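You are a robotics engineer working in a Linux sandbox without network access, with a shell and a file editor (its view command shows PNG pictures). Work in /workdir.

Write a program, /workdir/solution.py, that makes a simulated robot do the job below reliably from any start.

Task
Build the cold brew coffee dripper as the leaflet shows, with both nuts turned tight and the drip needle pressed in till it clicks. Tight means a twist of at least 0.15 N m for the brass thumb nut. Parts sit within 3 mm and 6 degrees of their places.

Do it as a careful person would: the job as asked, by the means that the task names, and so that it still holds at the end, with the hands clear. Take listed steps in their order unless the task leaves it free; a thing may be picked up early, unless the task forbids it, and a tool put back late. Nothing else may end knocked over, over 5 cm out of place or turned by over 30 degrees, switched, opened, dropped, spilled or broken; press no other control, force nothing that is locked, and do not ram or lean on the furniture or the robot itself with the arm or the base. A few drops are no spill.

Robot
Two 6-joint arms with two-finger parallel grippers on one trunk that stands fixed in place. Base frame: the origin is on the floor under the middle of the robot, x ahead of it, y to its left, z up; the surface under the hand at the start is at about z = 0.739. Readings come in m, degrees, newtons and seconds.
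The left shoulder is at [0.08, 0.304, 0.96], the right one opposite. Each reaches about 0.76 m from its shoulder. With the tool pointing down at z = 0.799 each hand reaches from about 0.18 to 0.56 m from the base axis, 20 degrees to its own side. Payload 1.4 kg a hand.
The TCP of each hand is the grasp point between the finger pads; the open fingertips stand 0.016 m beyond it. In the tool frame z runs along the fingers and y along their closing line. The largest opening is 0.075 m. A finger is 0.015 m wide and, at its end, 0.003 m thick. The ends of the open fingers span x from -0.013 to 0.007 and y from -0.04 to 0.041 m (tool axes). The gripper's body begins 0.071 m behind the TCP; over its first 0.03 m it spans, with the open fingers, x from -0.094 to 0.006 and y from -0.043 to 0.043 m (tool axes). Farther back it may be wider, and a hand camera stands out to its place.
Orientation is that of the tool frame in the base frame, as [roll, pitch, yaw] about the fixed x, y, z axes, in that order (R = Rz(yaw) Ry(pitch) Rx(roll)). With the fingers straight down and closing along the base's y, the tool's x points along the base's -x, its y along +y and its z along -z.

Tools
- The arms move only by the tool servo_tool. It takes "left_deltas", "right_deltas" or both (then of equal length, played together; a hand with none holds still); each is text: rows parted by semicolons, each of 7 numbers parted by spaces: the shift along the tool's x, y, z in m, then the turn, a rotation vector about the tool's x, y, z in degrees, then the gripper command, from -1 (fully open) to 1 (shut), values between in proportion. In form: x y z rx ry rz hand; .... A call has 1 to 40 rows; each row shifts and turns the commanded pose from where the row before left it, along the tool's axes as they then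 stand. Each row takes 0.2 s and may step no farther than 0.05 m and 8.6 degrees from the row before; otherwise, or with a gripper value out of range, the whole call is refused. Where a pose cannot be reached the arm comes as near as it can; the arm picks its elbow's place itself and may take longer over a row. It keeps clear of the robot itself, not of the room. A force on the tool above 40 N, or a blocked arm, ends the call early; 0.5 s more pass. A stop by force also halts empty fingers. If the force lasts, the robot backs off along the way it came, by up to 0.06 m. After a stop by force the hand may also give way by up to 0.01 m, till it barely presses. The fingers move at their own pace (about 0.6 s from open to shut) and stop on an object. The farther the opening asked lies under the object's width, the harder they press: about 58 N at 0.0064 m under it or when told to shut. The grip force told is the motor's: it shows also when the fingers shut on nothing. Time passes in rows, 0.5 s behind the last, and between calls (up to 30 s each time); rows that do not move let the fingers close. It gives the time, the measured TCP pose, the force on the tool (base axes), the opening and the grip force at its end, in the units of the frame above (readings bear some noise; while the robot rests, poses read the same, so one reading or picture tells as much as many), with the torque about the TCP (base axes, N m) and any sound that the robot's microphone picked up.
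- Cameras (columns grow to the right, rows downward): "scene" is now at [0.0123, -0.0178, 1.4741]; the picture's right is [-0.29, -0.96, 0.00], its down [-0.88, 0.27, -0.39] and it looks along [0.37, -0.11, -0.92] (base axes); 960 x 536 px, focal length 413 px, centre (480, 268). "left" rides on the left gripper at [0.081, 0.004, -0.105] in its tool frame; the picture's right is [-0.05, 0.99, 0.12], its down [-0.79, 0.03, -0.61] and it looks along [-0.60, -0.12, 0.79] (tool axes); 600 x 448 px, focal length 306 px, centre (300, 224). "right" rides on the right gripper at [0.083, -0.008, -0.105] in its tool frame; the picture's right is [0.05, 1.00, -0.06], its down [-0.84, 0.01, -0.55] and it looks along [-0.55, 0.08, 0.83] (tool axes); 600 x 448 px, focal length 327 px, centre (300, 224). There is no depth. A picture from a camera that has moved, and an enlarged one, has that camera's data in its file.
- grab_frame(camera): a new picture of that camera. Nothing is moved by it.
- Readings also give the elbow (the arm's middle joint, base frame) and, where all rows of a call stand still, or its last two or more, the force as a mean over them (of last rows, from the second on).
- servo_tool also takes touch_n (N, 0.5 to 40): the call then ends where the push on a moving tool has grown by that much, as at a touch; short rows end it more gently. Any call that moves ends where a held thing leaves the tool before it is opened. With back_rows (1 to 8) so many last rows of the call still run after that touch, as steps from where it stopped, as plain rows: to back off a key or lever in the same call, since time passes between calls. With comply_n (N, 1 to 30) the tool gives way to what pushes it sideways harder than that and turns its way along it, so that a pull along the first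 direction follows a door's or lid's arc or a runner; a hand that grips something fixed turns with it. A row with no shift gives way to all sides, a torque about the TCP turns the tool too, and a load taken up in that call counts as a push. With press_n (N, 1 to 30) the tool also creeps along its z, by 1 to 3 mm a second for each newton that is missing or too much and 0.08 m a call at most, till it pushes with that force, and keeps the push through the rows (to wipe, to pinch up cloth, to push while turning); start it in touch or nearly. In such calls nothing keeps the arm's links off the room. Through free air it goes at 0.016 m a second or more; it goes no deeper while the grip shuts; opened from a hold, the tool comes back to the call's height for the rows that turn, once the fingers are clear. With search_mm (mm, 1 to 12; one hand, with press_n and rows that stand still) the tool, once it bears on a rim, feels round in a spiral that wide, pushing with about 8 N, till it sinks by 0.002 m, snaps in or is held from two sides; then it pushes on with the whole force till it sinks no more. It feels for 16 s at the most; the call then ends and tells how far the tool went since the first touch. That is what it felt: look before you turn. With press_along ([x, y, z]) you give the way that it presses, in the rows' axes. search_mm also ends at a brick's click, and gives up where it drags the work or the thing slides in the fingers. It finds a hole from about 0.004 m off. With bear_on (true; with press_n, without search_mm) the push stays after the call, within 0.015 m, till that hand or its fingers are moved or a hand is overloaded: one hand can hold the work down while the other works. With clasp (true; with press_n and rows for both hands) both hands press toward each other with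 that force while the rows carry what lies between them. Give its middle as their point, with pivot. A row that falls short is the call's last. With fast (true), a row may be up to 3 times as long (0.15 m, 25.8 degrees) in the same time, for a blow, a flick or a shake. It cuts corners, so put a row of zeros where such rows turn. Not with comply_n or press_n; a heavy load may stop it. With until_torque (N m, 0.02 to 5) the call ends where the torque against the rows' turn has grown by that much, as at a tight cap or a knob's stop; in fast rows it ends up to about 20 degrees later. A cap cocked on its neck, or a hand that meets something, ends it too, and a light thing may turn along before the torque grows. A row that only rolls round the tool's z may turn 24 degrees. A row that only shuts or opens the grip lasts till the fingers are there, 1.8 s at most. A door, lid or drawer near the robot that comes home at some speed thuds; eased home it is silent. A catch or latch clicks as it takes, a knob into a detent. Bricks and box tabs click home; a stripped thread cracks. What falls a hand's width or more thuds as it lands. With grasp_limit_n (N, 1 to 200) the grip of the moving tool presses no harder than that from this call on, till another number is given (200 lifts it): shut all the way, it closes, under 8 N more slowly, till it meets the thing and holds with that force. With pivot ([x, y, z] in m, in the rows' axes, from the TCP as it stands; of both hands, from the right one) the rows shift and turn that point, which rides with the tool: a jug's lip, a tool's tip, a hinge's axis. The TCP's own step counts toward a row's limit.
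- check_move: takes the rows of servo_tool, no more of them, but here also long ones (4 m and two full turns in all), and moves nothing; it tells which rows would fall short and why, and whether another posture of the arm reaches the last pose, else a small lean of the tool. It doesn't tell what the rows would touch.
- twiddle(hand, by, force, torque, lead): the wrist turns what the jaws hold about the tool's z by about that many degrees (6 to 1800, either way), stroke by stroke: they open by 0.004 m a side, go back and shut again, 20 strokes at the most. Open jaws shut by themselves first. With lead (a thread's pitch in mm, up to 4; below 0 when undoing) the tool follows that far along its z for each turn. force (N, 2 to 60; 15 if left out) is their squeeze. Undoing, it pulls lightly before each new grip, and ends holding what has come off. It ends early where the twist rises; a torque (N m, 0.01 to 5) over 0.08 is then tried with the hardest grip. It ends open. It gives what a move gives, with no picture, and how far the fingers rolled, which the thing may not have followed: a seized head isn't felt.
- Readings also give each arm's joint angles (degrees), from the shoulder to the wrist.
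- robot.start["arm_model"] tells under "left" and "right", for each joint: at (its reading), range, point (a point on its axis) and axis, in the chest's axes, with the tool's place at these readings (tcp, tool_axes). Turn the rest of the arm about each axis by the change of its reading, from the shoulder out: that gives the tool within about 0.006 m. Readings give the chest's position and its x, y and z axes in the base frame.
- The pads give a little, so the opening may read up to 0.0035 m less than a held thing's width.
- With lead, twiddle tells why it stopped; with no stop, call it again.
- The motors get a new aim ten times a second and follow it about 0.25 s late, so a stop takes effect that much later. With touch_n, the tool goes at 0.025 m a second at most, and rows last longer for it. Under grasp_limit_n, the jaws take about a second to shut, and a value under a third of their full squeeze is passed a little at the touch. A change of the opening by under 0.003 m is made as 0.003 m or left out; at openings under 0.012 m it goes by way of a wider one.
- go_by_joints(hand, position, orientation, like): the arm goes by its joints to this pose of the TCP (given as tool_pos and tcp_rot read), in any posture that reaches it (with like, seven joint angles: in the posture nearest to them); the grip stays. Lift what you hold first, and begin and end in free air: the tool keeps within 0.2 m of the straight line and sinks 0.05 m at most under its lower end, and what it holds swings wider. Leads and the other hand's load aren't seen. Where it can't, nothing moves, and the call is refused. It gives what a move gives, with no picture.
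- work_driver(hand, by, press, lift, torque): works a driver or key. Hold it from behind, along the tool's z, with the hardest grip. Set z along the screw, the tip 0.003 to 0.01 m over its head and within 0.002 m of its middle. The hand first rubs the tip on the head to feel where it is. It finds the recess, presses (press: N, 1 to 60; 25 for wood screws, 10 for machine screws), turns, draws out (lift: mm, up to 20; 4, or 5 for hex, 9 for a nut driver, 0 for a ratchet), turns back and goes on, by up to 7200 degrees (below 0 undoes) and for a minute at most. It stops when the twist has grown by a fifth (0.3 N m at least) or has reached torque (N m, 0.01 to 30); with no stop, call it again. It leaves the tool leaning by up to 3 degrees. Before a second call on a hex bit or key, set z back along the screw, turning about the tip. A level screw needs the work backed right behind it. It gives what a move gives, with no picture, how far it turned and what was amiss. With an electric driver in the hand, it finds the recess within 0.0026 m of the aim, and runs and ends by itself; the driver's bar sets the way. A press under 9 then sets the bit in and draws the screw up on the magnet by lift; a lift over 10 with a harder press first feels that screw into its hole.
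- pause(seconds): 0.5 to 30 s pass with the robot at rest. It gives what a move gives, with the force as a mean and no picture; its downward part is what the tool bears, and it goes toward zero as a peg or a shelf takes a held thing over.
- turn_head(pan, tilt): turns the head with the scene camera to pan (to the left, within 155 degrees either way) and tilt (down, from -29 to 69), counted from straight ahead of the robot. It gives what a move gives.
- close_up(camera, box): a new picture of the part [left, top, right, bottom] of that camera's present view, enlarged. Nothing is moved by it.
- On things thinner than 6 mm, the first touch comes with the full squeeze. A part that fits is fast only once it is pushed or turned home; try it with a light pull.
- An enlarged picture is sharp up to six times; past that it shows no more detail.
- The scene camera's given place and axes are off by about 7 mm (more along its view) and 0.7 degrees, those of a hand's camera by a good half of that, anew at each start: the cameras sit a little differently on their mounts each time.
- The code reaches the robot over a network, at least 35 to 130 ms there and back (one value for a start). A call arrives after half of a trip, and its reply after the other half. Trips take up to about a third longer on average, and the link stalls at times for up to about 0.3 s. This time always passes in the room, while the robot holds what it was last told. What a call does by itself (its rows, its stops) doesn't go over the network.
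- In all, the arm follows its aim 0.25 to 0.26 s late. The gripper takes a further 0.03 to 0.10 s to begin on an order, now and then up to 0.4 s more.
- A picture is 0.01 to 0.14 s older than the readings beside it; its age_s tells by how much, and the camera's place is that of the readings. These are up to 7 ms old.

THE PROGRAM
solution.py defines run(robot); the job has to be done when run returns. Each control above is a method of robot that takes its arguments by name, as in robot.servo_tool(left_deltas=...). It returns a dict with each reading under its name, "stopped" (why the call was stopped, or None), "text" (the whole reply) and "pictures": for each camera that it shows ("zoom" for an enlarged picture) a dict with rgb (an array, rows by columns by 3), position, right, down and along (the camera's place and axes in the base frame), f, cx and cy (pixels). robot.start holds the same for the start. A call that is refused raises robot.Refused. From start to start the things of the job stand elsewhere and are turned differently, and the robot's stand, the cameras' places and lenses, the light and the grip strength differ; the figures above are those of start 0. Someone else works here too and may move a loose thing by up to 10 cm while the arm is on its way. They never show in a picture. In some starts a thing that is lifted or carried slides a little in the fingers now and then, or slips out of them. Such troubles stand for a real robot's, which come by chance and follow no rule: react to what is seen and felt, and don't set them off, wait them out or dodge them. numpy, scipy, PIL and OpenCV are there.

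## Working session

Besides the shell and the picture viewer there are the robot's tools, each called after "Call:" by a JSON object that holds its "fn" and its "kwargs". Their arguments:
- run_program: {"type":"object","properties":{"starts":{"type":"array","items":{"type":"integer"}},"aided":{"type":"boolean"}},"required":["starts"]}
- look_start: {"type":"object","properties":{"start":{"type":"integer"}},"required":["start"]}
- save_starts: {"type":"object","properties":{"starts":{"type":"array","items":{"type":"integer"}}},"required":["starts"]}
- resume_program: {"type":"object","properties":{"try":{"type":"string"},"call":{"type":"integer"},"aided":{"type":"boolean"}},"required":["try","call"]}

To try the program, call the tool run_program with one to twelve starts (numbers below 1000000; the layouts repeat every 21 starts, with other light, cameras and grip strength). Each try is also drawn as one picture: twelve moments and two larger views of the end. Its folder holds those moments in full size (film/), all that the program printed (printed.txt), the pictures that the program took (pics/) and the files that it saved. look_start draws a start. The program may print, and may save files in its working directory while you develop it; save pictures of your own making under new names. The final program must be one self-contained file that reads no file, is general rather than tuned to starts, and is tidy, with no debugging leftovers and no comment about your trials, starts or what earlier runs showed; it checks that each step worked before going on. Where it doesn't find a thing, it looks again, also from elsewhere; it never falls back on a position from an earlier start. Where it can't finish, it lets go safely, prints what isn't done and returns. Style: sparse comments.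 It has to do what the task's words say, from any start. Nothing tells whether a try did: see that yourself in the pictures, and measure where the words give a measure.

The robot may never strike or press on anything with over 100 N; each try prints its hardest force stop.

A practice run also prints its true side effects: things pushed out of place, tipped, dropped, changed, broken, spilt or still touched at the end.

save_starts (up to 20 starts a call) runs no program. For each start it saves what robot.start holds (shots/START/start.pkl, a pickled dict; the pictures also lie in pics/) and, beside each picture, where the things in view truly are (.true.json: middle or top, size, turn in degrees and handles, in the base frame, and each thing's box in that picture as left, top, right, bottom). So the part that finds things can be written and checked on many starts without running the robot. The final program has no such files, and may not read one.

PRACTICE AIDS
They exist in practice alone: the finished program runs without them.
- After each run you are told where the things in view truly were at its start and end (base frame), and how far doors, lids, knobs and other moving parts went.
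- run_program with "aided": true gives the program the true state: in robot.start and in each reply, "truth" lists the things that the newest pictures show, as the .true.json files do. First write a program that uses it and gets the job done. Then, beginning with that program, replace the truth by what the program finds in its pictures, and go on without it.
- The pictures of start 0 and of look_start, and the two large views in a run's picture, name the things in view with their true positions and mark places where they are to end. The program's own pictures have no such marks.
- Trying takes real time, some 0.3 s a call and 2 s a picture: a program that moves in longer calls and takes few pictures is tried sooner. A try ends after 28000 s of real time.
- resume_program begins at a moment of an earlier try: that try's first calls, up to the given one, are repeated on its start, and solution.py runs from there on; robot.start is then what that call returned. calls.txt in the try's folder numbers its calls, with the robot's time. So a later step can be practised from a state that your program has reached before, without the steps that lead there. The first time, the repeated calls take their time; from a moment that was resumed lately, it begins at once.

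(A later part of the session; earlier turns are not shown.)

```bash
cd /workdir && awk -F/ '$1>=484 && $1<=600' runs/050_start461/say.txt | grep -v -e settle -e 'review [^n]' -e 'review needle' -e truth | cut -c1-170 | head -80; ls runs/050_start461/ | grep -v ov_
```

```text
484/866/1625     sight#150 short,shelf,short,dish,shelf,base 0.73 0.74 0.77/206 z2 3 d [-1.36 0.08 -0.69]
484/866/1625     sight#151 nut 0.64 0.60 0.59 0.74/52 z2 2 d [2.41 0.08 0.15]
484/866/1625   seated True [0.47 0.02 -5.87] 0.342
486/866/1627     sight#152 short,shelf,short,dish,shelf,base 0.81 0.77/370 0.81/574 z2 3 d [0.04 0.25 -0.09]
486/866/1627   sway [-0.2 0.46 0.28 -0.04 -0.15 0.84] [-0.12 -1. -0.37 0.17 -0.2 0.22]
486/866/1627   misfit -0.171 [-0.5 0.31 -0. ]
486/866/1627 == checkpoint 13 s 0.9506 table 0.7362 real 1627 cpu 60 {'servo_tool': 1404, 'turn_head': 1, 'pause': 2, 'grab_frame': 11, 'close_up': 132, 'go_by_joints': 5
486/866/1628 plan nut 3.18 left [14. 11. 155. -1. 19. 49.] lean 24 24 home
489/873/1634     sight#153 nut 0.70 0.67 0.69/62 0.89/31 z2 5 d [-0.21 0.63 -0.27]
493/880/1638  gap 22.6 23.2 [0.37 0.49 0.9 ]
495/886/1645 STOP stopped in row 8 (left hand): the held thing left the tool; the commanded pose is now the measured one
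497/887/1646 SETBACK Stopped('stopped in row 8 (left hand): the held thing left the tool; the commanded pose is now the measured one')
508/893/1655 find nut 1.15 (0.93 0.59 0.81) [388. 358.] 1.14 (0.92 0.59 0.81) [392. 346.]
508/893/1656 plan nut inf
508/893/1664 drag nut 94
510/910/1673     sight#154 nut 0.39 0.42 0.52 0.67/49 z2 2 d [-0.76 -8.42 -4.72]
510/910/1673 SETBACK Astray('the nut is no longer where it was')
521/920/1685 find nut 1.15 (0.93 0.59 0.80) [388. 358.] 1.14 (0.92 0.59 0.80) [392. 346.]
522/920/1686     sight#155 short,shelf,short,dish,shelf,base 0.83 0.82/1399 z2 12 d [-0.18 -0.85 -0.02]
522/920/1686   sway [-0.03 0.16 -0.02 0.02 -0.03 0.28] [-0.22 -1. -0.42 0.35 -0.3 0.4 ]
522/920/1686 plan nut inf
522/920/1695 drag nut 73
524/938/1704     sight#156 nut 0.44 0.43 0.44 0.58/52 z2 3 d [-4.22 -2.78 5.68]
524/938/1704 SETBACK Astray('the nut is no longer where it was')
535/947/1715 find nut 1.15 (0.93 0.59 0.81) [388. 358.] 1.14 (0.92 0.59 0.81) [392. 346.]
536/947/1716     sight#157 short,shelf,short,dish,shelf,base 0.83 0.82/1403 z2 2 d [0.03 -0.1 -0.13]
536/947/1716   sway [-0.02 0.07 -0.12 0.04 -0.01 0.24] [-0.23 -1.06 -0.47 0.36 -0.28 0.41]
536/947/1716 plan nut inf
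536/947/1725 drag nut 62
538/964/1735     sight#158 nut 0.45 0.40 0.52 0.66/57 z2 1 d [-0.56 -2.15 3.38]
548/977/1752 find needle 1.17 (0.86 1.00 0.82) [433. 411.] 0.75 (0.53 1.00 0.48) [423. 407.]
548/977/1753 find nut 1.04 (0.86 0.70 0.83) [392. 353.] lying 1.00 (0.91 0.67 0.88) [391. 341.] lying 0.97 (0.87 0.67 0.83) [392. 353.] lying 0.97 (0.79 0.37 0.82) [392. 
548/977/1753 plan nut inf
548/977/1769 plan nut inf
548/977/1770 plan nut 8.27 left [10. 20. 143. -14. -3. -5.] lean 30 36.3 [0.34 0.22 0.91 0.37 -0.1 0.74]
551/1001/1783     sight#159 nut 0.61 0.61 0.58 0.66/53 0.82/12 z2 2 d [4.06 1.25 -3.59]
555/1008/1787  gap 23.9 23.8 [-2.23 0.11 0.51]
559/1017/1800     sight#160 nut 0.50 0.50 0.49 0.57/38 0.81/11 z2 3 d [-0.62 0.28 2.35]
562/1022/1807 plan nut 2.9 left [-53. 52. 83. 21. 0. 0.] lean 24 24 home
564/1029/1811     sight#161 nut 0.66 0.63 0.62 0.75/62 z2 19 d [9.93 2.18 1.79]
568/1036/1815  gap 22.2 23.2 [0.3 0.44 -0.2 ]
572/1043/1826     sight#162 short,shelf,short,dish,shelf,base 0.78 0.75 0.71/786 0.81/1167 z2 14 d [-0.26 -1.38 -0.7 ]
572/1043/1826     sight#163 nut 0.68 0.65 0.64 0.67/37 0.89/27 z2 2 d [0.78 0.02 1.11]
576/1048/1833     sight#164 short,shelf,short,dish,shelf,base 0.77 0.75 0.68/679 0.81/1086 z2 12 d [-0.2 0.05 0.95]
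576/1048/1833     sight#165 nut 0.65 0.62 0.64 0.61/36 0.88/27 z2 1 d [-0.15 0.09 0.04]
576/1048/1833   lined up [-0.45 -0.13 9.22] 0.716
579/1051/1839     sight#166 short,shelf,short,dish,shelf,base 0.78 0.67/638 0.82/1099 z2 7 d [-0.32 -0.3 0.74]
579/1051/1839     sight#167 nut 0.62 0.61 0.64 0.74/36 0.85/27 z2 1 d [-0.33 0.02 -0.05]
579/1051/1839   lined up [-0.9 0.79 7.11] 2.21
582/1054/1844     sight#168 short,shelf,short,dish,shelf,base 0.78 0.68/665 0.82/1118 z2 5 d [-0.12 -0.02 0.15]
582/1054/1844     sight#169 nut 0.73 0.70 0.82/36 0.84/26 z2 2 d [-0.33 0.13 -0.02]
582/1054/1844   lined up [-1.25 0.24 9.92] 0.766
583/1056/1848   down 1.5 [2.45 0.24 6.53] [6.9 -2.5 4.7]
587/1059/1857     sight#170 short,shelf,base 0.78 0.72/502 0.83/685 z2 3 d [-0.7 -0.83 0.06]
587/1059/1857   pressed: caught? False True 0.00814
590/1060/1861     sight#171 short,shelf,short,dish,shelf,base 0.78 0.71/787 0.81/1197 z2 4 d [-0.65 -0.1 -0.38]
590/1060/1861     sight#172 nut 0.28 0.62 0.58 0.66/39 0.80/31 z2 3 d [-2.34 0.67 -0.21]
594/1065/1867     sight#173 short,shelf,short,dish,shelf,base 0.78 0.68/652 0.81/1120 z2 7 d [-0.19 -1.4 0.6 ]
594/1065/1867     sight#174 nut 0.48 0.68 0.77/37 0.84/25 z2 1 d [2.04 -0.59 0.56]
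594/1065/1867   lined up [1.06 1.05 10.15] 0.696
597/1068/1873     sight#175 short,shelf,short,dish,shelf,base 0.78 0.66/642 0.82/1104 z2 4 d [0.38 0.7 0.62]
597/1068/1873     sight#176 nut 0.73 0.70 0.81/36 0.85/26 z2 1 d [0.07 -0.15 -0.15]
597/1068/1873   lined up [-0.41 0.31 7.15] 0.459
598/1070/1877   down 1.5 [5.65 -0.19 6.39] [7.1 -1.7 7. ]
final.jpg
log.pkl
ov
pics
printed.txt
say.txt
solution.py
state_101.pkl
state_132.pkl
state_162.pkl
state_190.pkl
state_216.pkl
state_246.pkl
state_271.pkl
state_29.pkl
state_299.pkl
state_326.pkl
state_357.pkl
state_486.pkl
state_50.pkl
state_76.pkl
```

```bash
cd /workdir && ls && wc -l src/* && ls runs | tail -20
```

```text
exp
pics
runs
shots
solution.py
src
start0
tools
      0 src/__pycache__
    111 src/a_geom.py
     67 src/b_kin.py
     77 src/c_body.py
    284 src/c_shapes.py
    220 src/d_fit.py
     82 src/dev.py
    353 src/e_world.py
    349 src/f_find.py
    210 src/g_plan.py
    156 src/h_arm.py
    157 src/i_sight.py
    272 src/j_choose.py
    516 src/k_build.py
   2854 totalwc: src/__pycache__: Is a directory
```

```bash
cd /workdir && cat src/k_build.py
```

```text
from j_choose import *


# ---------------------------------------------------------------- building

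NUDGED, MOVED, ASKEW = spread(1.5, 0, 0, 1), spread(6, 0, 0, 4), spread(8, 9, 4, 4)
SWAYED, TIPPED, SPRING_BACK = np.array([1.2, 1.2, 2.5]) * DEG, np.array([4, 3, 2.5]) * DEG, 0.5 * DEG
# How far a part may sit off in the fingers: across the pads, along the closing line and along its own axis.
PINCHED = np.array([1.2 * MM, 0.4 * MM, 1.2 * MM, 0.01, 0.02, 0.01])
SLID = np.array([3 * MM, 0.3 * MM, 3 * MM, 0.02, 0.07, 0.02])


class NutTurner:
    """Runs a nut down its stud stroke by stroke, tightens it and sets the tower straight again."""

    def __init__(self, job, nut):
        self.job, self.nut, self.size = job, nut, MM * job.world.scale
        self.width = GRIPS['nut'][0] * self.size
        self.opening = self.width + 0.018
        holds = [hold for hold in styles('nut', job.world.scale)[0][1::2] if hold[2, 2] < -0.3]
        ways = [(arm, hold, self.swing(arm, hold)) for arm in job.arms for hold in holds]
        self.arm, self.hold, angles = max(ways, key=lambda way: len(way[2]) * way[1][2, 2] ** 2)
        if len(angles) < 8:
            raise Setback('no hand can turn the nut')
        self.first, self.last = angles[-1], angles[1]
        note('screw', self.arm.name, 'lean', np.arccos(-self.hold[2, 2]) / DEG, 'sweep', (self.first - self.last) / DEG)  # DEV

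    def swing(self, arm, hold):
        """The widest stretch of turns about the upright through which the arm can hold the nut in this way."""
        bottom = self.job.seat[:3, 3] - UP * NUT_TRAVEL * self.size
        angles = bearing(arm.name, bottom) + np.arange(-120, 121, 4) * DEG
        room, free = Room(self.job.world, arm, [self.nut], alone=True), True
        for rise in (0, 20 * MM):
            q = arm.posture(frame(bottom + UP * rise) @ frame(R=rz(angles)) @ hold)
            free &= (arm.leeway(q) > 2.5 * DEG) & (room.clearance(q, self.opening) > 1 * MM + rise / 4)
        return max(np.split(angles, np.flatnonzero(~free)), key=len)[1:]

    @property
    def height(self):
        """Of the nut over the shelf, in mm."""
        return self.job.offset(self.nut)[2] + NUT_TRAVEL

    def at(self, angle):
        lower = self.height - np.clip(self.height - 2.5, 0, NUT_TRAVEL)
        return frame(self.nut.position - UP * lower * self.size) @ frame(R=rz(angle)) @ self.hold

    @property
    def angle(self):
        middle = (self.first + self.last) / 2
        return middle + wrap(yaw_of(self.arm.tool(self.arm.aim) @ inv(self.hold)) - middle)

    def arc(self, end, pace):
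        rows = np.arange(2 + int(abs((end - self.angle) / pace / self.hold[2, 2])))
        speed = np.minimum(np.minimum(rows, rows[::-1]) + 0.6, 2)
        return self.at(self.angle + (end - self.angle) * np.cumsum(speed) / speed.sum())

    def sweep(self, opening, pace, **options):
        self.arm.follow(self.arm.posture(self.arc(self.last, pace)), opening, fast=True, **options)

    def reach_back(self):
        """Returns with the open fingers lifted, so that they don't drag on the shelf."""
        poses = self.arc(self.first, 18 * DEG)
        self.arm.follow(self.arm.posture(np.r_[raised(poses, 6 * MM), poses[-1:]]), self.opening, fast=True)

    def turn(self, angle, shift=0):
        T = self.arm.tool(self.arm.aim)
        axis = (T @ inv(self.hold))[:3, 3]
        self.arm.line(shifted(swung(T, rz(angle), axis), shift), step=0.004)

    def look(self):
        self.nut.loosen(spread(0.2, 0.5, 0, 0))
        self.job.inspect(self.arm, self.nut, spread(0.7, 2, 0, 0))
        import dev; dev.truth(self.job)  # DEV
        if self.job.tower.leans:
            raise Setback('the dripper leans')

    def check_grip(self):
        if self.arm.gap < self.width - 3 * MM or self.arm.squeeze < 1:
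            raise Setback("the nut isn't between the fingers")

    def run_down(self):
        """Strokes till the twist rises; the last ones are slow and light, to spare the thread."""
        turns = (self.first - self.last) / (2 * np.pi)
        for _ in range(int((max(self.height, 0) / PITCH + 3) / turns)):
            before = self.height
            try:
                if before > 1.7:
                    self.sweep(self.width - 2.2 * MM, 17 * DEG, until_torque=0.16)
                else:
                    self.sweep(0, 9 * DEG, until_torque=0.12, grasp_limit_n=12)
            except Stopped:
                return
            note('  stroke', before, self.arm.torque, self.arm.gap / MM, self.arm.squeeze, (apply(self.arm.pose(), TIPS) - apply(self.at(self.last), TIPS)) / MM)  # DEV
            self.check_grip()
            self.nut.local = raised(self.nut.local, -min(PITCH * turns, before) * MM)
            self.reach_back()
            if before > 2.5 >= self.height:
                self.job.call('pause', seconds=0.5)
                self.look()
        raise Setback('the nut turns without getting tight')

    def tighten(self):
        self.arm.jaws(0, 40)
        self.check_grip()
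        for k in range(20):
            self.turn(-1.2 * DEG)
            note('  tighten', self.arm.twisting, self.arm.torque, yaw_of(self.arm.read) / DEG)  # DEV
            if not (k - 9) * 0.025 < self.arm.twisting < TIGHT:
                break
        return self.arm.twisting >= TIGHT

    def misfit(self):
        """The turn about the nut and the shift that would set the upper shelf squarely over the base."""
        job, shelf = self.job, self.job.tower.top_shelf
        job.tower.loosen(SWAYED * (0.4, 0.4, 1))
        shelf.loosen(RATTLED)
        job.look_at_dripper(self.arm)
        turn = wrap(yaw_of(job.base.pose()) - yaw_of(shelf.pose()), np.pi) + SPRING_BACK
        along = job.base.pose()[:3, 0] * job.step.x * self.size
        shift = (job.base.position + along - shelf.position - rz(-turn) @ along) * (1, 1, 0)
        import dev; note('  misfit', turn / DEG, shift / MM)  # DEV
        return turn, shift

    def straighten(self):
        for _ in range(3):
            self.arm.ease()
            turn, shift = self.misfit()
            if abs(turn) < 0.8 * DEG and norm(shift) < 2 * MM:
                return
            self.turn(turn, shift * (norm(shift) > 2 * MM))
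            note('  back', self.arm.twisting, self.arm.torque)  # DEV

    def run(self):
        job, arm = self.job, self.arm
        job.park(*set(job.arms) - {arm})
        job.go(arm, arm.posture(raised(self.at(self.first), 0.016)), self.opening)
        try:
            for _ in range(4):
                self.look()
                arm.settle(self.at(self.first), 1.5 * MM)
                self.run_down()
                if self.tighten():
                    break
                arm.ease(self.opening)
                self.reach_back()
            else:
                raise Setback("the nut doesn't get tight")
            self.straighten()
        finally:
            arm.ease(self.opening)
            arm.line(raised(arm.tool(arm.aim), 0.018))
            job.confirm(arm, self.nut)
        self.misfit()  # DEV
        if self.height > 3:
            raise Setback('the nut has jammed over the shelf')


class Builder(Planner):
    @property
    def clicked(self):
        return 'click' in self.heard or 'snap' in self.heard

    def give_up(self, thing, why):
        if thing not in self.built:
            thing.lose()
        raise Astray(why)

    def tell_ends_apart(self, pictures, thing):
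        """From afar, a fallen part looks much the same end for end."""
        def support(pose):
            thing.lay(pose, ASKEW / 2)
            return self.world.fit(pictures, [thing]).support()[0]

        T, centre = thing.pose(), apply(thing.place(), UP * thing.shape.skin[:, 2].mean())
        twins = [swung(T, rot(np.pi * unit(axis)), centre) for axis in (UP, UP - T[2, 2] * T[:3, 2])]
        thing.lay(max([T] + twins, key=support), ASKEW / 2)

    def look_at_part(self, arm, thing, planned):
        """Finds exactly where the part is, which has to be near the pose that was planned for."""
        free = spread(1, 1, 1, thing.kind in SYMMETRY or thing.fallen) > 0
        thing.loosen(NUDGED / 3 * free)
        pictures = self.pictures(arm, thing.corners)
        if thing.fallen:
            self.tell_ends_apart(pictures, thing)
        if not self.sight(pictures, [thing], {thing: MOVED * free}, {thing: ASKEW * free}):
            self.give_up(thing, f'the {thing.kind} is no longer where it was')
        if np.max(np.divide(gap_between(planned, thing.pose()), (0.012, 6 * DEG))) > 1:
            raise Astray(f'the {thing.kind} has been moved')

    def take_hold(self, thing, grasp):
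        """Closes the fingers on the part, and returns the tool's pose in the part's frame."""
        arm, planned = grasp.arm, thing.pose()
        hold, clear = inv(planned) @ grasp.tool, inv(planned) @ grasp.clear
        self.park(*set(self.arms) - {arm})
        self.go(arm, arm.posture(grasp.clear), grasp.opening)
        self.look_at_part(arm, thing, planned)
        arm.line(thing.pose() @ clear)
        with arm.way_back():
            if arm.posture(grasp.tool)[2] < STRETCHED:
                arm.line(thing.pose() @ blend(clear, hold, 0.5))
                self.look_at_part(arm, thing, planned)
            arm.settle(thing.pose() @ hold, 1.4 * MM, 0.007 * unit((grasp.clear - grasp.tool)[:3, 3]))
            gap = arm.jaws(0)
            miss = (inv(thing.pose() @ hold) @ arm.pose())[:3, 3]
            note(' gap', gap / MM, grasp.width / MM, miss / MM)  # DEV
            if abs(gap + MM - grasp.width) > 4 * MM or gap < EMPTY:
                arm.jaws(grasp.opening)
                self.give_up(thing, f'the fingers missed the {thing.kind}')
        return squared(hold @ frame(miss * (1, 0, 1)))

    def drag(self, thing, arm, tool, way):
        planned = thing.pose()
        self.park(*set(self.arms) - {arm})
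        self.go(arm, arm.posture(raised(tool, 0.03)), 0)
        self.look_at_part(arm, thing, planned)
        tool = thing.pose() @ inv(planned) @ tool
        try:
            arm.line(raised(tool, 0.02), tool, shifted(tool, way), step=0.004)
        finally:
            arm.line(raised(arm.tool(arm.aim), 0.04))
            thing.lose()
        self.search()

    def let_go(self, grasp):
        grasp.arm.ease(grasp.opening)
        grasp.arm.line(shifted(grasp.arm.tool(grasp.arm.aim), (grasp.clear - grasp.tool)[:3, 3]))

    def draw_out(self, arm, rack, rise):
        """A part that binds takes the light rack along, so it is set square to the rack first and rocked if need be."""
        thing, flat, top = arm.load, rack.pose(), rack.corners[:, 2].max()
        foot, askew = thing.position, wrap(yaw_of(flat) - yaw_of(thing.pose()), np.pi / 2)
        start = swung(arm.tool(arm.aim), rz(0.7 * askew * (thing.kind in SYMMETRY)), foot)
        import dev  # DEV
        for rock in np.arange(4) * 1.5 * DEG:
            way = [raised(swung(start, rot(rock * heading(2 * k)), foot), rise * k / 8) for k in range(6 * bool(rock))]
            arm.line(start, *way, raised(start, rise), step=0.005)
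            rack.loosen(spread(3, 6, 4, 2))
            fit = self.world.fit(self.pictures(arm, rack.corners), [rack])
            lift = apply(rack.place(self.world.outcome(fit)), rack.shape.corners)[:, 2].max() - top
            dev.sighted(self, [p for p, _ in fit.views], [rack], [(0,)], fit); note('  rack lifted', lift / MM, askew / DEG, self.world.outcome(fit)[rack.own] / spread(1, 1, 1, 1))  # DEV
            rack.lay(flat, NUDGED)
            if lift < 7 * MM or fit.support()[0] < 0.5:
                return

    def pick(self, thing, grasp):
        arm, hold, rack = grasp.arm, self.take_hold(thing, grasp), self.world.one('rack')
        thing.put(arm, inv(hold), PINCHED, frame(apply(hold, (0, 0, 0.012)), np.c_[np.cross(hold[:3, 1], UP), hold[:3, 1], UP]))
        arm.load = thing
        if not (rack.lost or thing.fallen) and rack.is_under(thing.middle):
            self.draw_out(arm, rack, grasp.rise)
        else:
            arm.line(raised(arm.tool(arm.aim), grasp.rise), step=0.008)

    def set_upright(self, thing, grasp):
        hold = self.take_hold(thing, grasp)
        try:
            grasp.arm.line(thing.nominal() @ hold, step=0.002)
            self.tower.straighten()
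        finally:
            self.let_go(grasp)
        self.look_at_dripper(grasp.arm)

    def holding(self, grasp, T):
        """The tool pose, near the planned one, that has the held part at T or turned to an equal pose."""
        thing = grasp.arm.load
        in_hand = inv(grasp.arm.pose()) @ thing.pose()
        yaw = yaw_of(inv(T) @ grasp.tool @ in_hand)
        if thing.kind in SYMMETRY:
            yaw -= wrap(yaw, SYMMETRY[thing.kind])
        return T @ frame(R=rz(yaw)) @ inv(in_hand)

    def look_at_tower(self, pictures):
        others = [t for t in self.built if t.kind not in (*GLASS, 'filter', 'nut') and t not in self.mates]
        others = sorted(others, key=lambda t: -t.corners[:, 2].max() - 0.03 * (t.kind == 'shelf'))[:4]
        things = list(dict.fromkeys(self.mates + others + [self.base]))
        doubts = [dict.fromkeys(things, k * RATTLED) | {self.base: shift, self.tower: sway}
                  for k, shift, sway in ((1, NUDGED, SWAYED / 4), (2, MOVED, SWAYED), (3, NUDGED, TIPPED))]
        self.tower.loosen(SWAYED / 12)
        for part, step in zip(self.built, STEPS):
            for mate in self.mates_of(step):
                self.tower.knit(part, mate, step)
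        return self.sight(pictures, things, *doubts)

    def look_at_dripper(self, *arms):
        corners = np.vstack([t.corners for t in [self.base] + self.built])
        self.look_at_tower([self.close_up(camera, corners) for camera in [arm.name for arm in arms] + ['scene']])
        import dev; dev.truth(self); note('  sway', *[self.world.belief.x[t.own] / spread(1, 1, 1, 1) for t in self.tower.parts if t.kind == 'shelf'])  # DEV

    def look_at_load(self, pictures, thing):
        behind_glass = thing.kind == 'needle' and norm(self.offset(thing)) < self.step.entry
        slid = SLID * np.repeat((1, 0.15 if thing.kind == 'nut' else 1), 3)
        if not self.sight(pictures, [thing], {thing: slid}, {thing: 3 * slid}, least=0.45, toll=0.12 if behind_glass else 0.03):
            raise Setback(f"the {thing.kind} isn't seen in the fingers")

    def look_at_work(self, arm):
        thing, entry = arm.load, raised(self.seat, self.step.snug * MM)
        pictures = self.pictures(arm, np.vstack([thing.corners, apply(entry, 1.2 * thing.shape.corners * (1, 1, -0.2)),
                                                 apply(entry, SHAPES['lid'].corners * (1.6, 1.6, -1.6))]))
        if not self.look_at_tower(pictures):
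            raise Astray("the dripper isn't where it was")
        if self.tower.leans:
            raise Setback('the dripper leans')
        self.look_at_load(pictures, thing)

    def inspect(self, arm, thing, *doubts):
        """Whether a part that has been let go is seen about where it belongs."""
        self.base.loosen(NUDGED / 5)
        pictures = self.pictures(arm, np.vstack([t.corners for t in [thing] + self.mates]))
        self.look_at_tower(pictures)
        seen = self.sight(pictures, [thing], *[{thing: doubt} for doubt in doubts], least=0.45)
        note('  seated', seen, self.offset(thing), tilt_of(thing.pose()) / DEG)  # DEV
        return seen

    def sits(self, thing):
        if thing.kind == 'needle':
            return self.clicked
        foot = apply(thing.place(), thing.shape.corners * (1, 1, 0))
        return norm(self.offset(thing)[:2]) < 5 and foot[:, 2].max() - self.seat[2, 3] < 4.5 * MM

    def has_caught(self, arm):
        """Whether the held nut has caught its thread, in which case a short pull lifts the post too."""
        nut, post, start = arm.load, self.mates[0], arm.tool(arm.aim)
        arm.line(raised(start, 7 * MM), step=0.003)
        pictures = self.pictures(arm, np.vstack([nut.corners, post.corners]))
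        lifted = {post: spread(1, 6, 1, 1), self.tower.top_shelf: spread(1, 3, 2.5, 1), self.tower: SWAYED}
        seen = self.sight(pictures, [post, self.tower.top_shelf, self.base], {self.tower: SWAYED}, lifted)
        caught = not seen or nut.position[2] < post.corners[:, 2].max() + 2 * MM
        note('  pressed: caught?', caught, seen, nut.position[2] - post.corners[:, 2].max())  # DEV
        if caught:
            arm.line(start, step=0.003)
            self.tower.straighten()
        return caught

    def insert(self, grasp):
        """Lines the held part up over its seat and lowers it till it is home."""
        arm, thing, step, size = grasp.arm, grasp.arm.load, self.step, MM * self.world.scale
        offset = partial(self.offset, thing)

        def over(height, aside=0):
            return shifted(self.holding(grasp, raised(self.seat, height * size)), aside)

        def line_up(aside):
            for k in range(4):
                arm.stroke(over(step.snug + 4.5, aside))
                self.look_at_work(arm)
                note('  lined up', offset(), gap_between(over(0), arm.pose())[1] / DEG)  # DEV
                if max(norm(offset()[:2] - aside[:2] / MM), gap_between(over(0), arm.pose())[1] / (0.7 * DEG)) < 1 + k / 4:
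                    return
                arm.learn()

        def lower(aside):
            for height in (*np.arange(step.snug - 3.5, 1, -7), *[-1.5] * (step.kind != 'needle')):
                arm.line(over(height, aside), step=0.002)
                note('  down', height, offset(), arm.force)  # DEV
                if offset()[2] > height + 2.8 or norm(offset()[:2] - aside[:2] / MM) > 3.5:
                    break
            if step.kind == 'needle':
                self.look_at_work(arm)
            return offset()[2] < min(step.snug - 2, 8) and norm(offset()[:2]) < 5

        def home():
            return self.clicked if step.kind == 'needle' else offset()[2] < 2.5

        def push_home(stray):
            """Pushes ever harder till the needle clicks, or gently till another part is down."""
            for _ in range({'needle': 12, 'shelf': 1}.get(step.kind, 3)):
                if home() or norm(offset()[:2]) > stray or abs(arm.force[2]) > HARDEST_PUSH:
                    break
                arm.press(over(offset()[2] - 1), self.seat[:3, 3], 4)
                note('  pressed', offset(), arm.force, arm.trim / DEG)  # DEV
            return home()

        for attempt in range(6):
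            self.look_at_work(arm)
            too_deep = Room(self.world, arm).gaps(arm.balls(arm.posture(over(2)))[:FINGER_BALLS]).min() < 0
            if too_deep or np.max(np.divide(gap_between(over(0), grasp.tool), (0.015, 5 * DEG))) > 1:
                raise Setback(f'the {thing.kind} has shifted in the fingers')
            above = over(max(offset()[2], step.entry + 8))
            aside = 1.3 * MM * (attempt > 1) * heading(2.4 * (attempt + self.setbacks))
            arm.line(above)
            with arm.way_back():
                line_up(aside)
                self.heard = ''
                if lower(aside) and push_home(8 + attempt):
                    return
                arm.ease()
                if step.kind == 'nut' and self.has_caught(arm):
                    return
                arm.line(above, step=0.008)
        raise Setback(f"the {thing.kind} doesn't go into its place")

    def set_down(self, grasp):
        arm, thing = grasp.arm, grasp.arm.load
        with suppress(Setback):
            self.look_at_load(self.pictures(arm, thing.corners), thing)
        with arm.way_back():
            arm.line(*[self.holding(grasp, raised(grasp.part, height)) for height in (0.008, -0.001)], step=0.004)

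    def leave(self, arm, T, home):
        """Has the arm's load stand at T, turned about its own axis as it was held."""
        thing, arm.load = arm.load, None
        T = T @ frame(R=rz(yaw_of(inv(T) @ thing.pose())))
        if home:
            local = inv(self.base.pose()) @ T
            thing.put(self.base, frame(local[:3, 3] / self.world.scale, local[:3, :3]), spread(0.4, 0.4, 0.2, 1))
        else:
            thing.lay(T if T[2, 2] < 0.5 else frame((*T[:2, 3], self.world.table), rz(yaw_of(T))), spread(2, 0, 0, 1))

    def deliver(self, grasp):
        arm, thing = grasp.arm, grasp.arm.load
        self.go(arm, arm.posture(raised(grasp.tool, grasp.rise)))
        (self.insert if grasp.home else self.set_down)(grasp)
        self.leave(arm, self.seat if grasp.home else grasp.part, grasp.home)
        self.let_go(grasp)
        if grasp.home:
            self.confirm(arm, thing)

    def confirm(self, arm, thing):
        """A part that was felt going home but doesn't show there counts as in its seat unless the table shows it."""
        if self.inspect(arm, thing, spread(1.5, 2.5, 2, 2), spread(3, 7, 6, 4)):
            return
        local = thing.local
        self.park(*self.arms)
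        thing.lose()
        Finder(self.world, self.mosaic()).review()
        if thing.lost:
            thing.put(self.base, local, 2 * RATTLED)

    def advance(self):
        """Takes the next action of the present step."""
        things = [t for t in self.world.all(self.step.kind) if t not in self.built]
        there = [t for t in things if t.parent is self.base]
        loaded = [arm for arm in self.arms if arm.load]
        if self.base.lost or all(t.lost for t in things):
            raise Astray(f"the {'base' if self.base.lost else self.step.kind} isn't to be seen")
        if self.tower.leans:
            self.park(*self.arms)
            self.look_at_dripper()
        righting = self.tower.leans and self.plan_righting()
        if righting:
            self.set_upright(*righting)
        elif loaded:
            self.deliver(self.plan_leaving(loaded[0], 2.5 * self.setbacks))
        elif there and self.sits(there[0]):
            if self.step.kind == 'nut':
                NutTurner(self, there[0]).run()
            self.built.append(there[0])
        else:
            self.fetch(there or [t for t in things if not t.lost])

    def fetch(self, things):
        plan = self.plan({t: self.takings(t) for t in things}, self.stops(things[0]))
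        plan = plan or self.plan_pinch(things[0]) or self.plan_shift(things[0]) or self.plan_room(things[0])
        if plan:
            thing, taking, leaving = plan
            self.pick(thing, taking)
            return self.deliver(leaving)
        plan = not things[0].parent and self.plan_drag(things[0])
        if not plan:
            raise Setback(f'the {self.step.kind} is out of reach')
        self.drag(things[0], *plan)

    def recover(self, setback):
        """Finds out how things stand after a setback."""
        self.call('pause', seconds=0.5)
        for arm in self.arms:
            arm.stay()
        for arm in self.arms:
            thing = arm.load
            if thing and arm.gap < EMPTY:
                fell_in = thing.kind == self.step.kind and norm(self.offset(thing)[:2]) < 12
                self.leave(arm, self.seat, True)
                if not (fell_in and self.inspect(arm, thing, spread(1.5, 2.5, 2, 2), spread(4, 12, 10, 4))):
                    thing.lose()
        if isinstance(setback, Astray) or not any(arm.load for arm in self.arms):
            self.search()
        if isinstance(setback, Astray) and not self.base.lost:
            self.look_at_dripper()

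    def do_step(self):
        step, setback, self.setbacks, self.heard = self.step, None, 0, ''
        import dev; dev.checkpoint(self)  # DEV
        for _ in range(16):
            try:
                if setback:
                    self.recover(setback)
                    setback = None
                self.advance()
            except Setback as error:
                note('SETBACK', repr(error)); dev.setback(self)  # DEV
                setback, self.setbacks = error, self.setbacks + 1
            if step in STEPS[:len(self.built)]:
                return
        raise setback or Setback(f"the {step.kind} doesn't get to its place")

    def stand_back(self):
        """Puts down whatever is held and takes both hands away from the work."""
        for arm in self.arms * 2:
            with suppress(Setback):
                if arm.load:
                    self.deliver(self.plan_leaving(arm, 100))
                self.park(arm)


def run(robot):
    import dev; robot = dev.Rec(robot)  # DEV
    job = Builder(robot)
    try:
        job.survey()
        for _ in STEPS:
            job.do_step()
        print('The dripper is built.')
    except Setback as setback:
        print(f'Stopped, as {setback}. Not done:', ', '.join(step.kind for step in STEPS[len(job.built):]))
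    job.stand_back()
    import dev; dev.final(job)  # DEV
```

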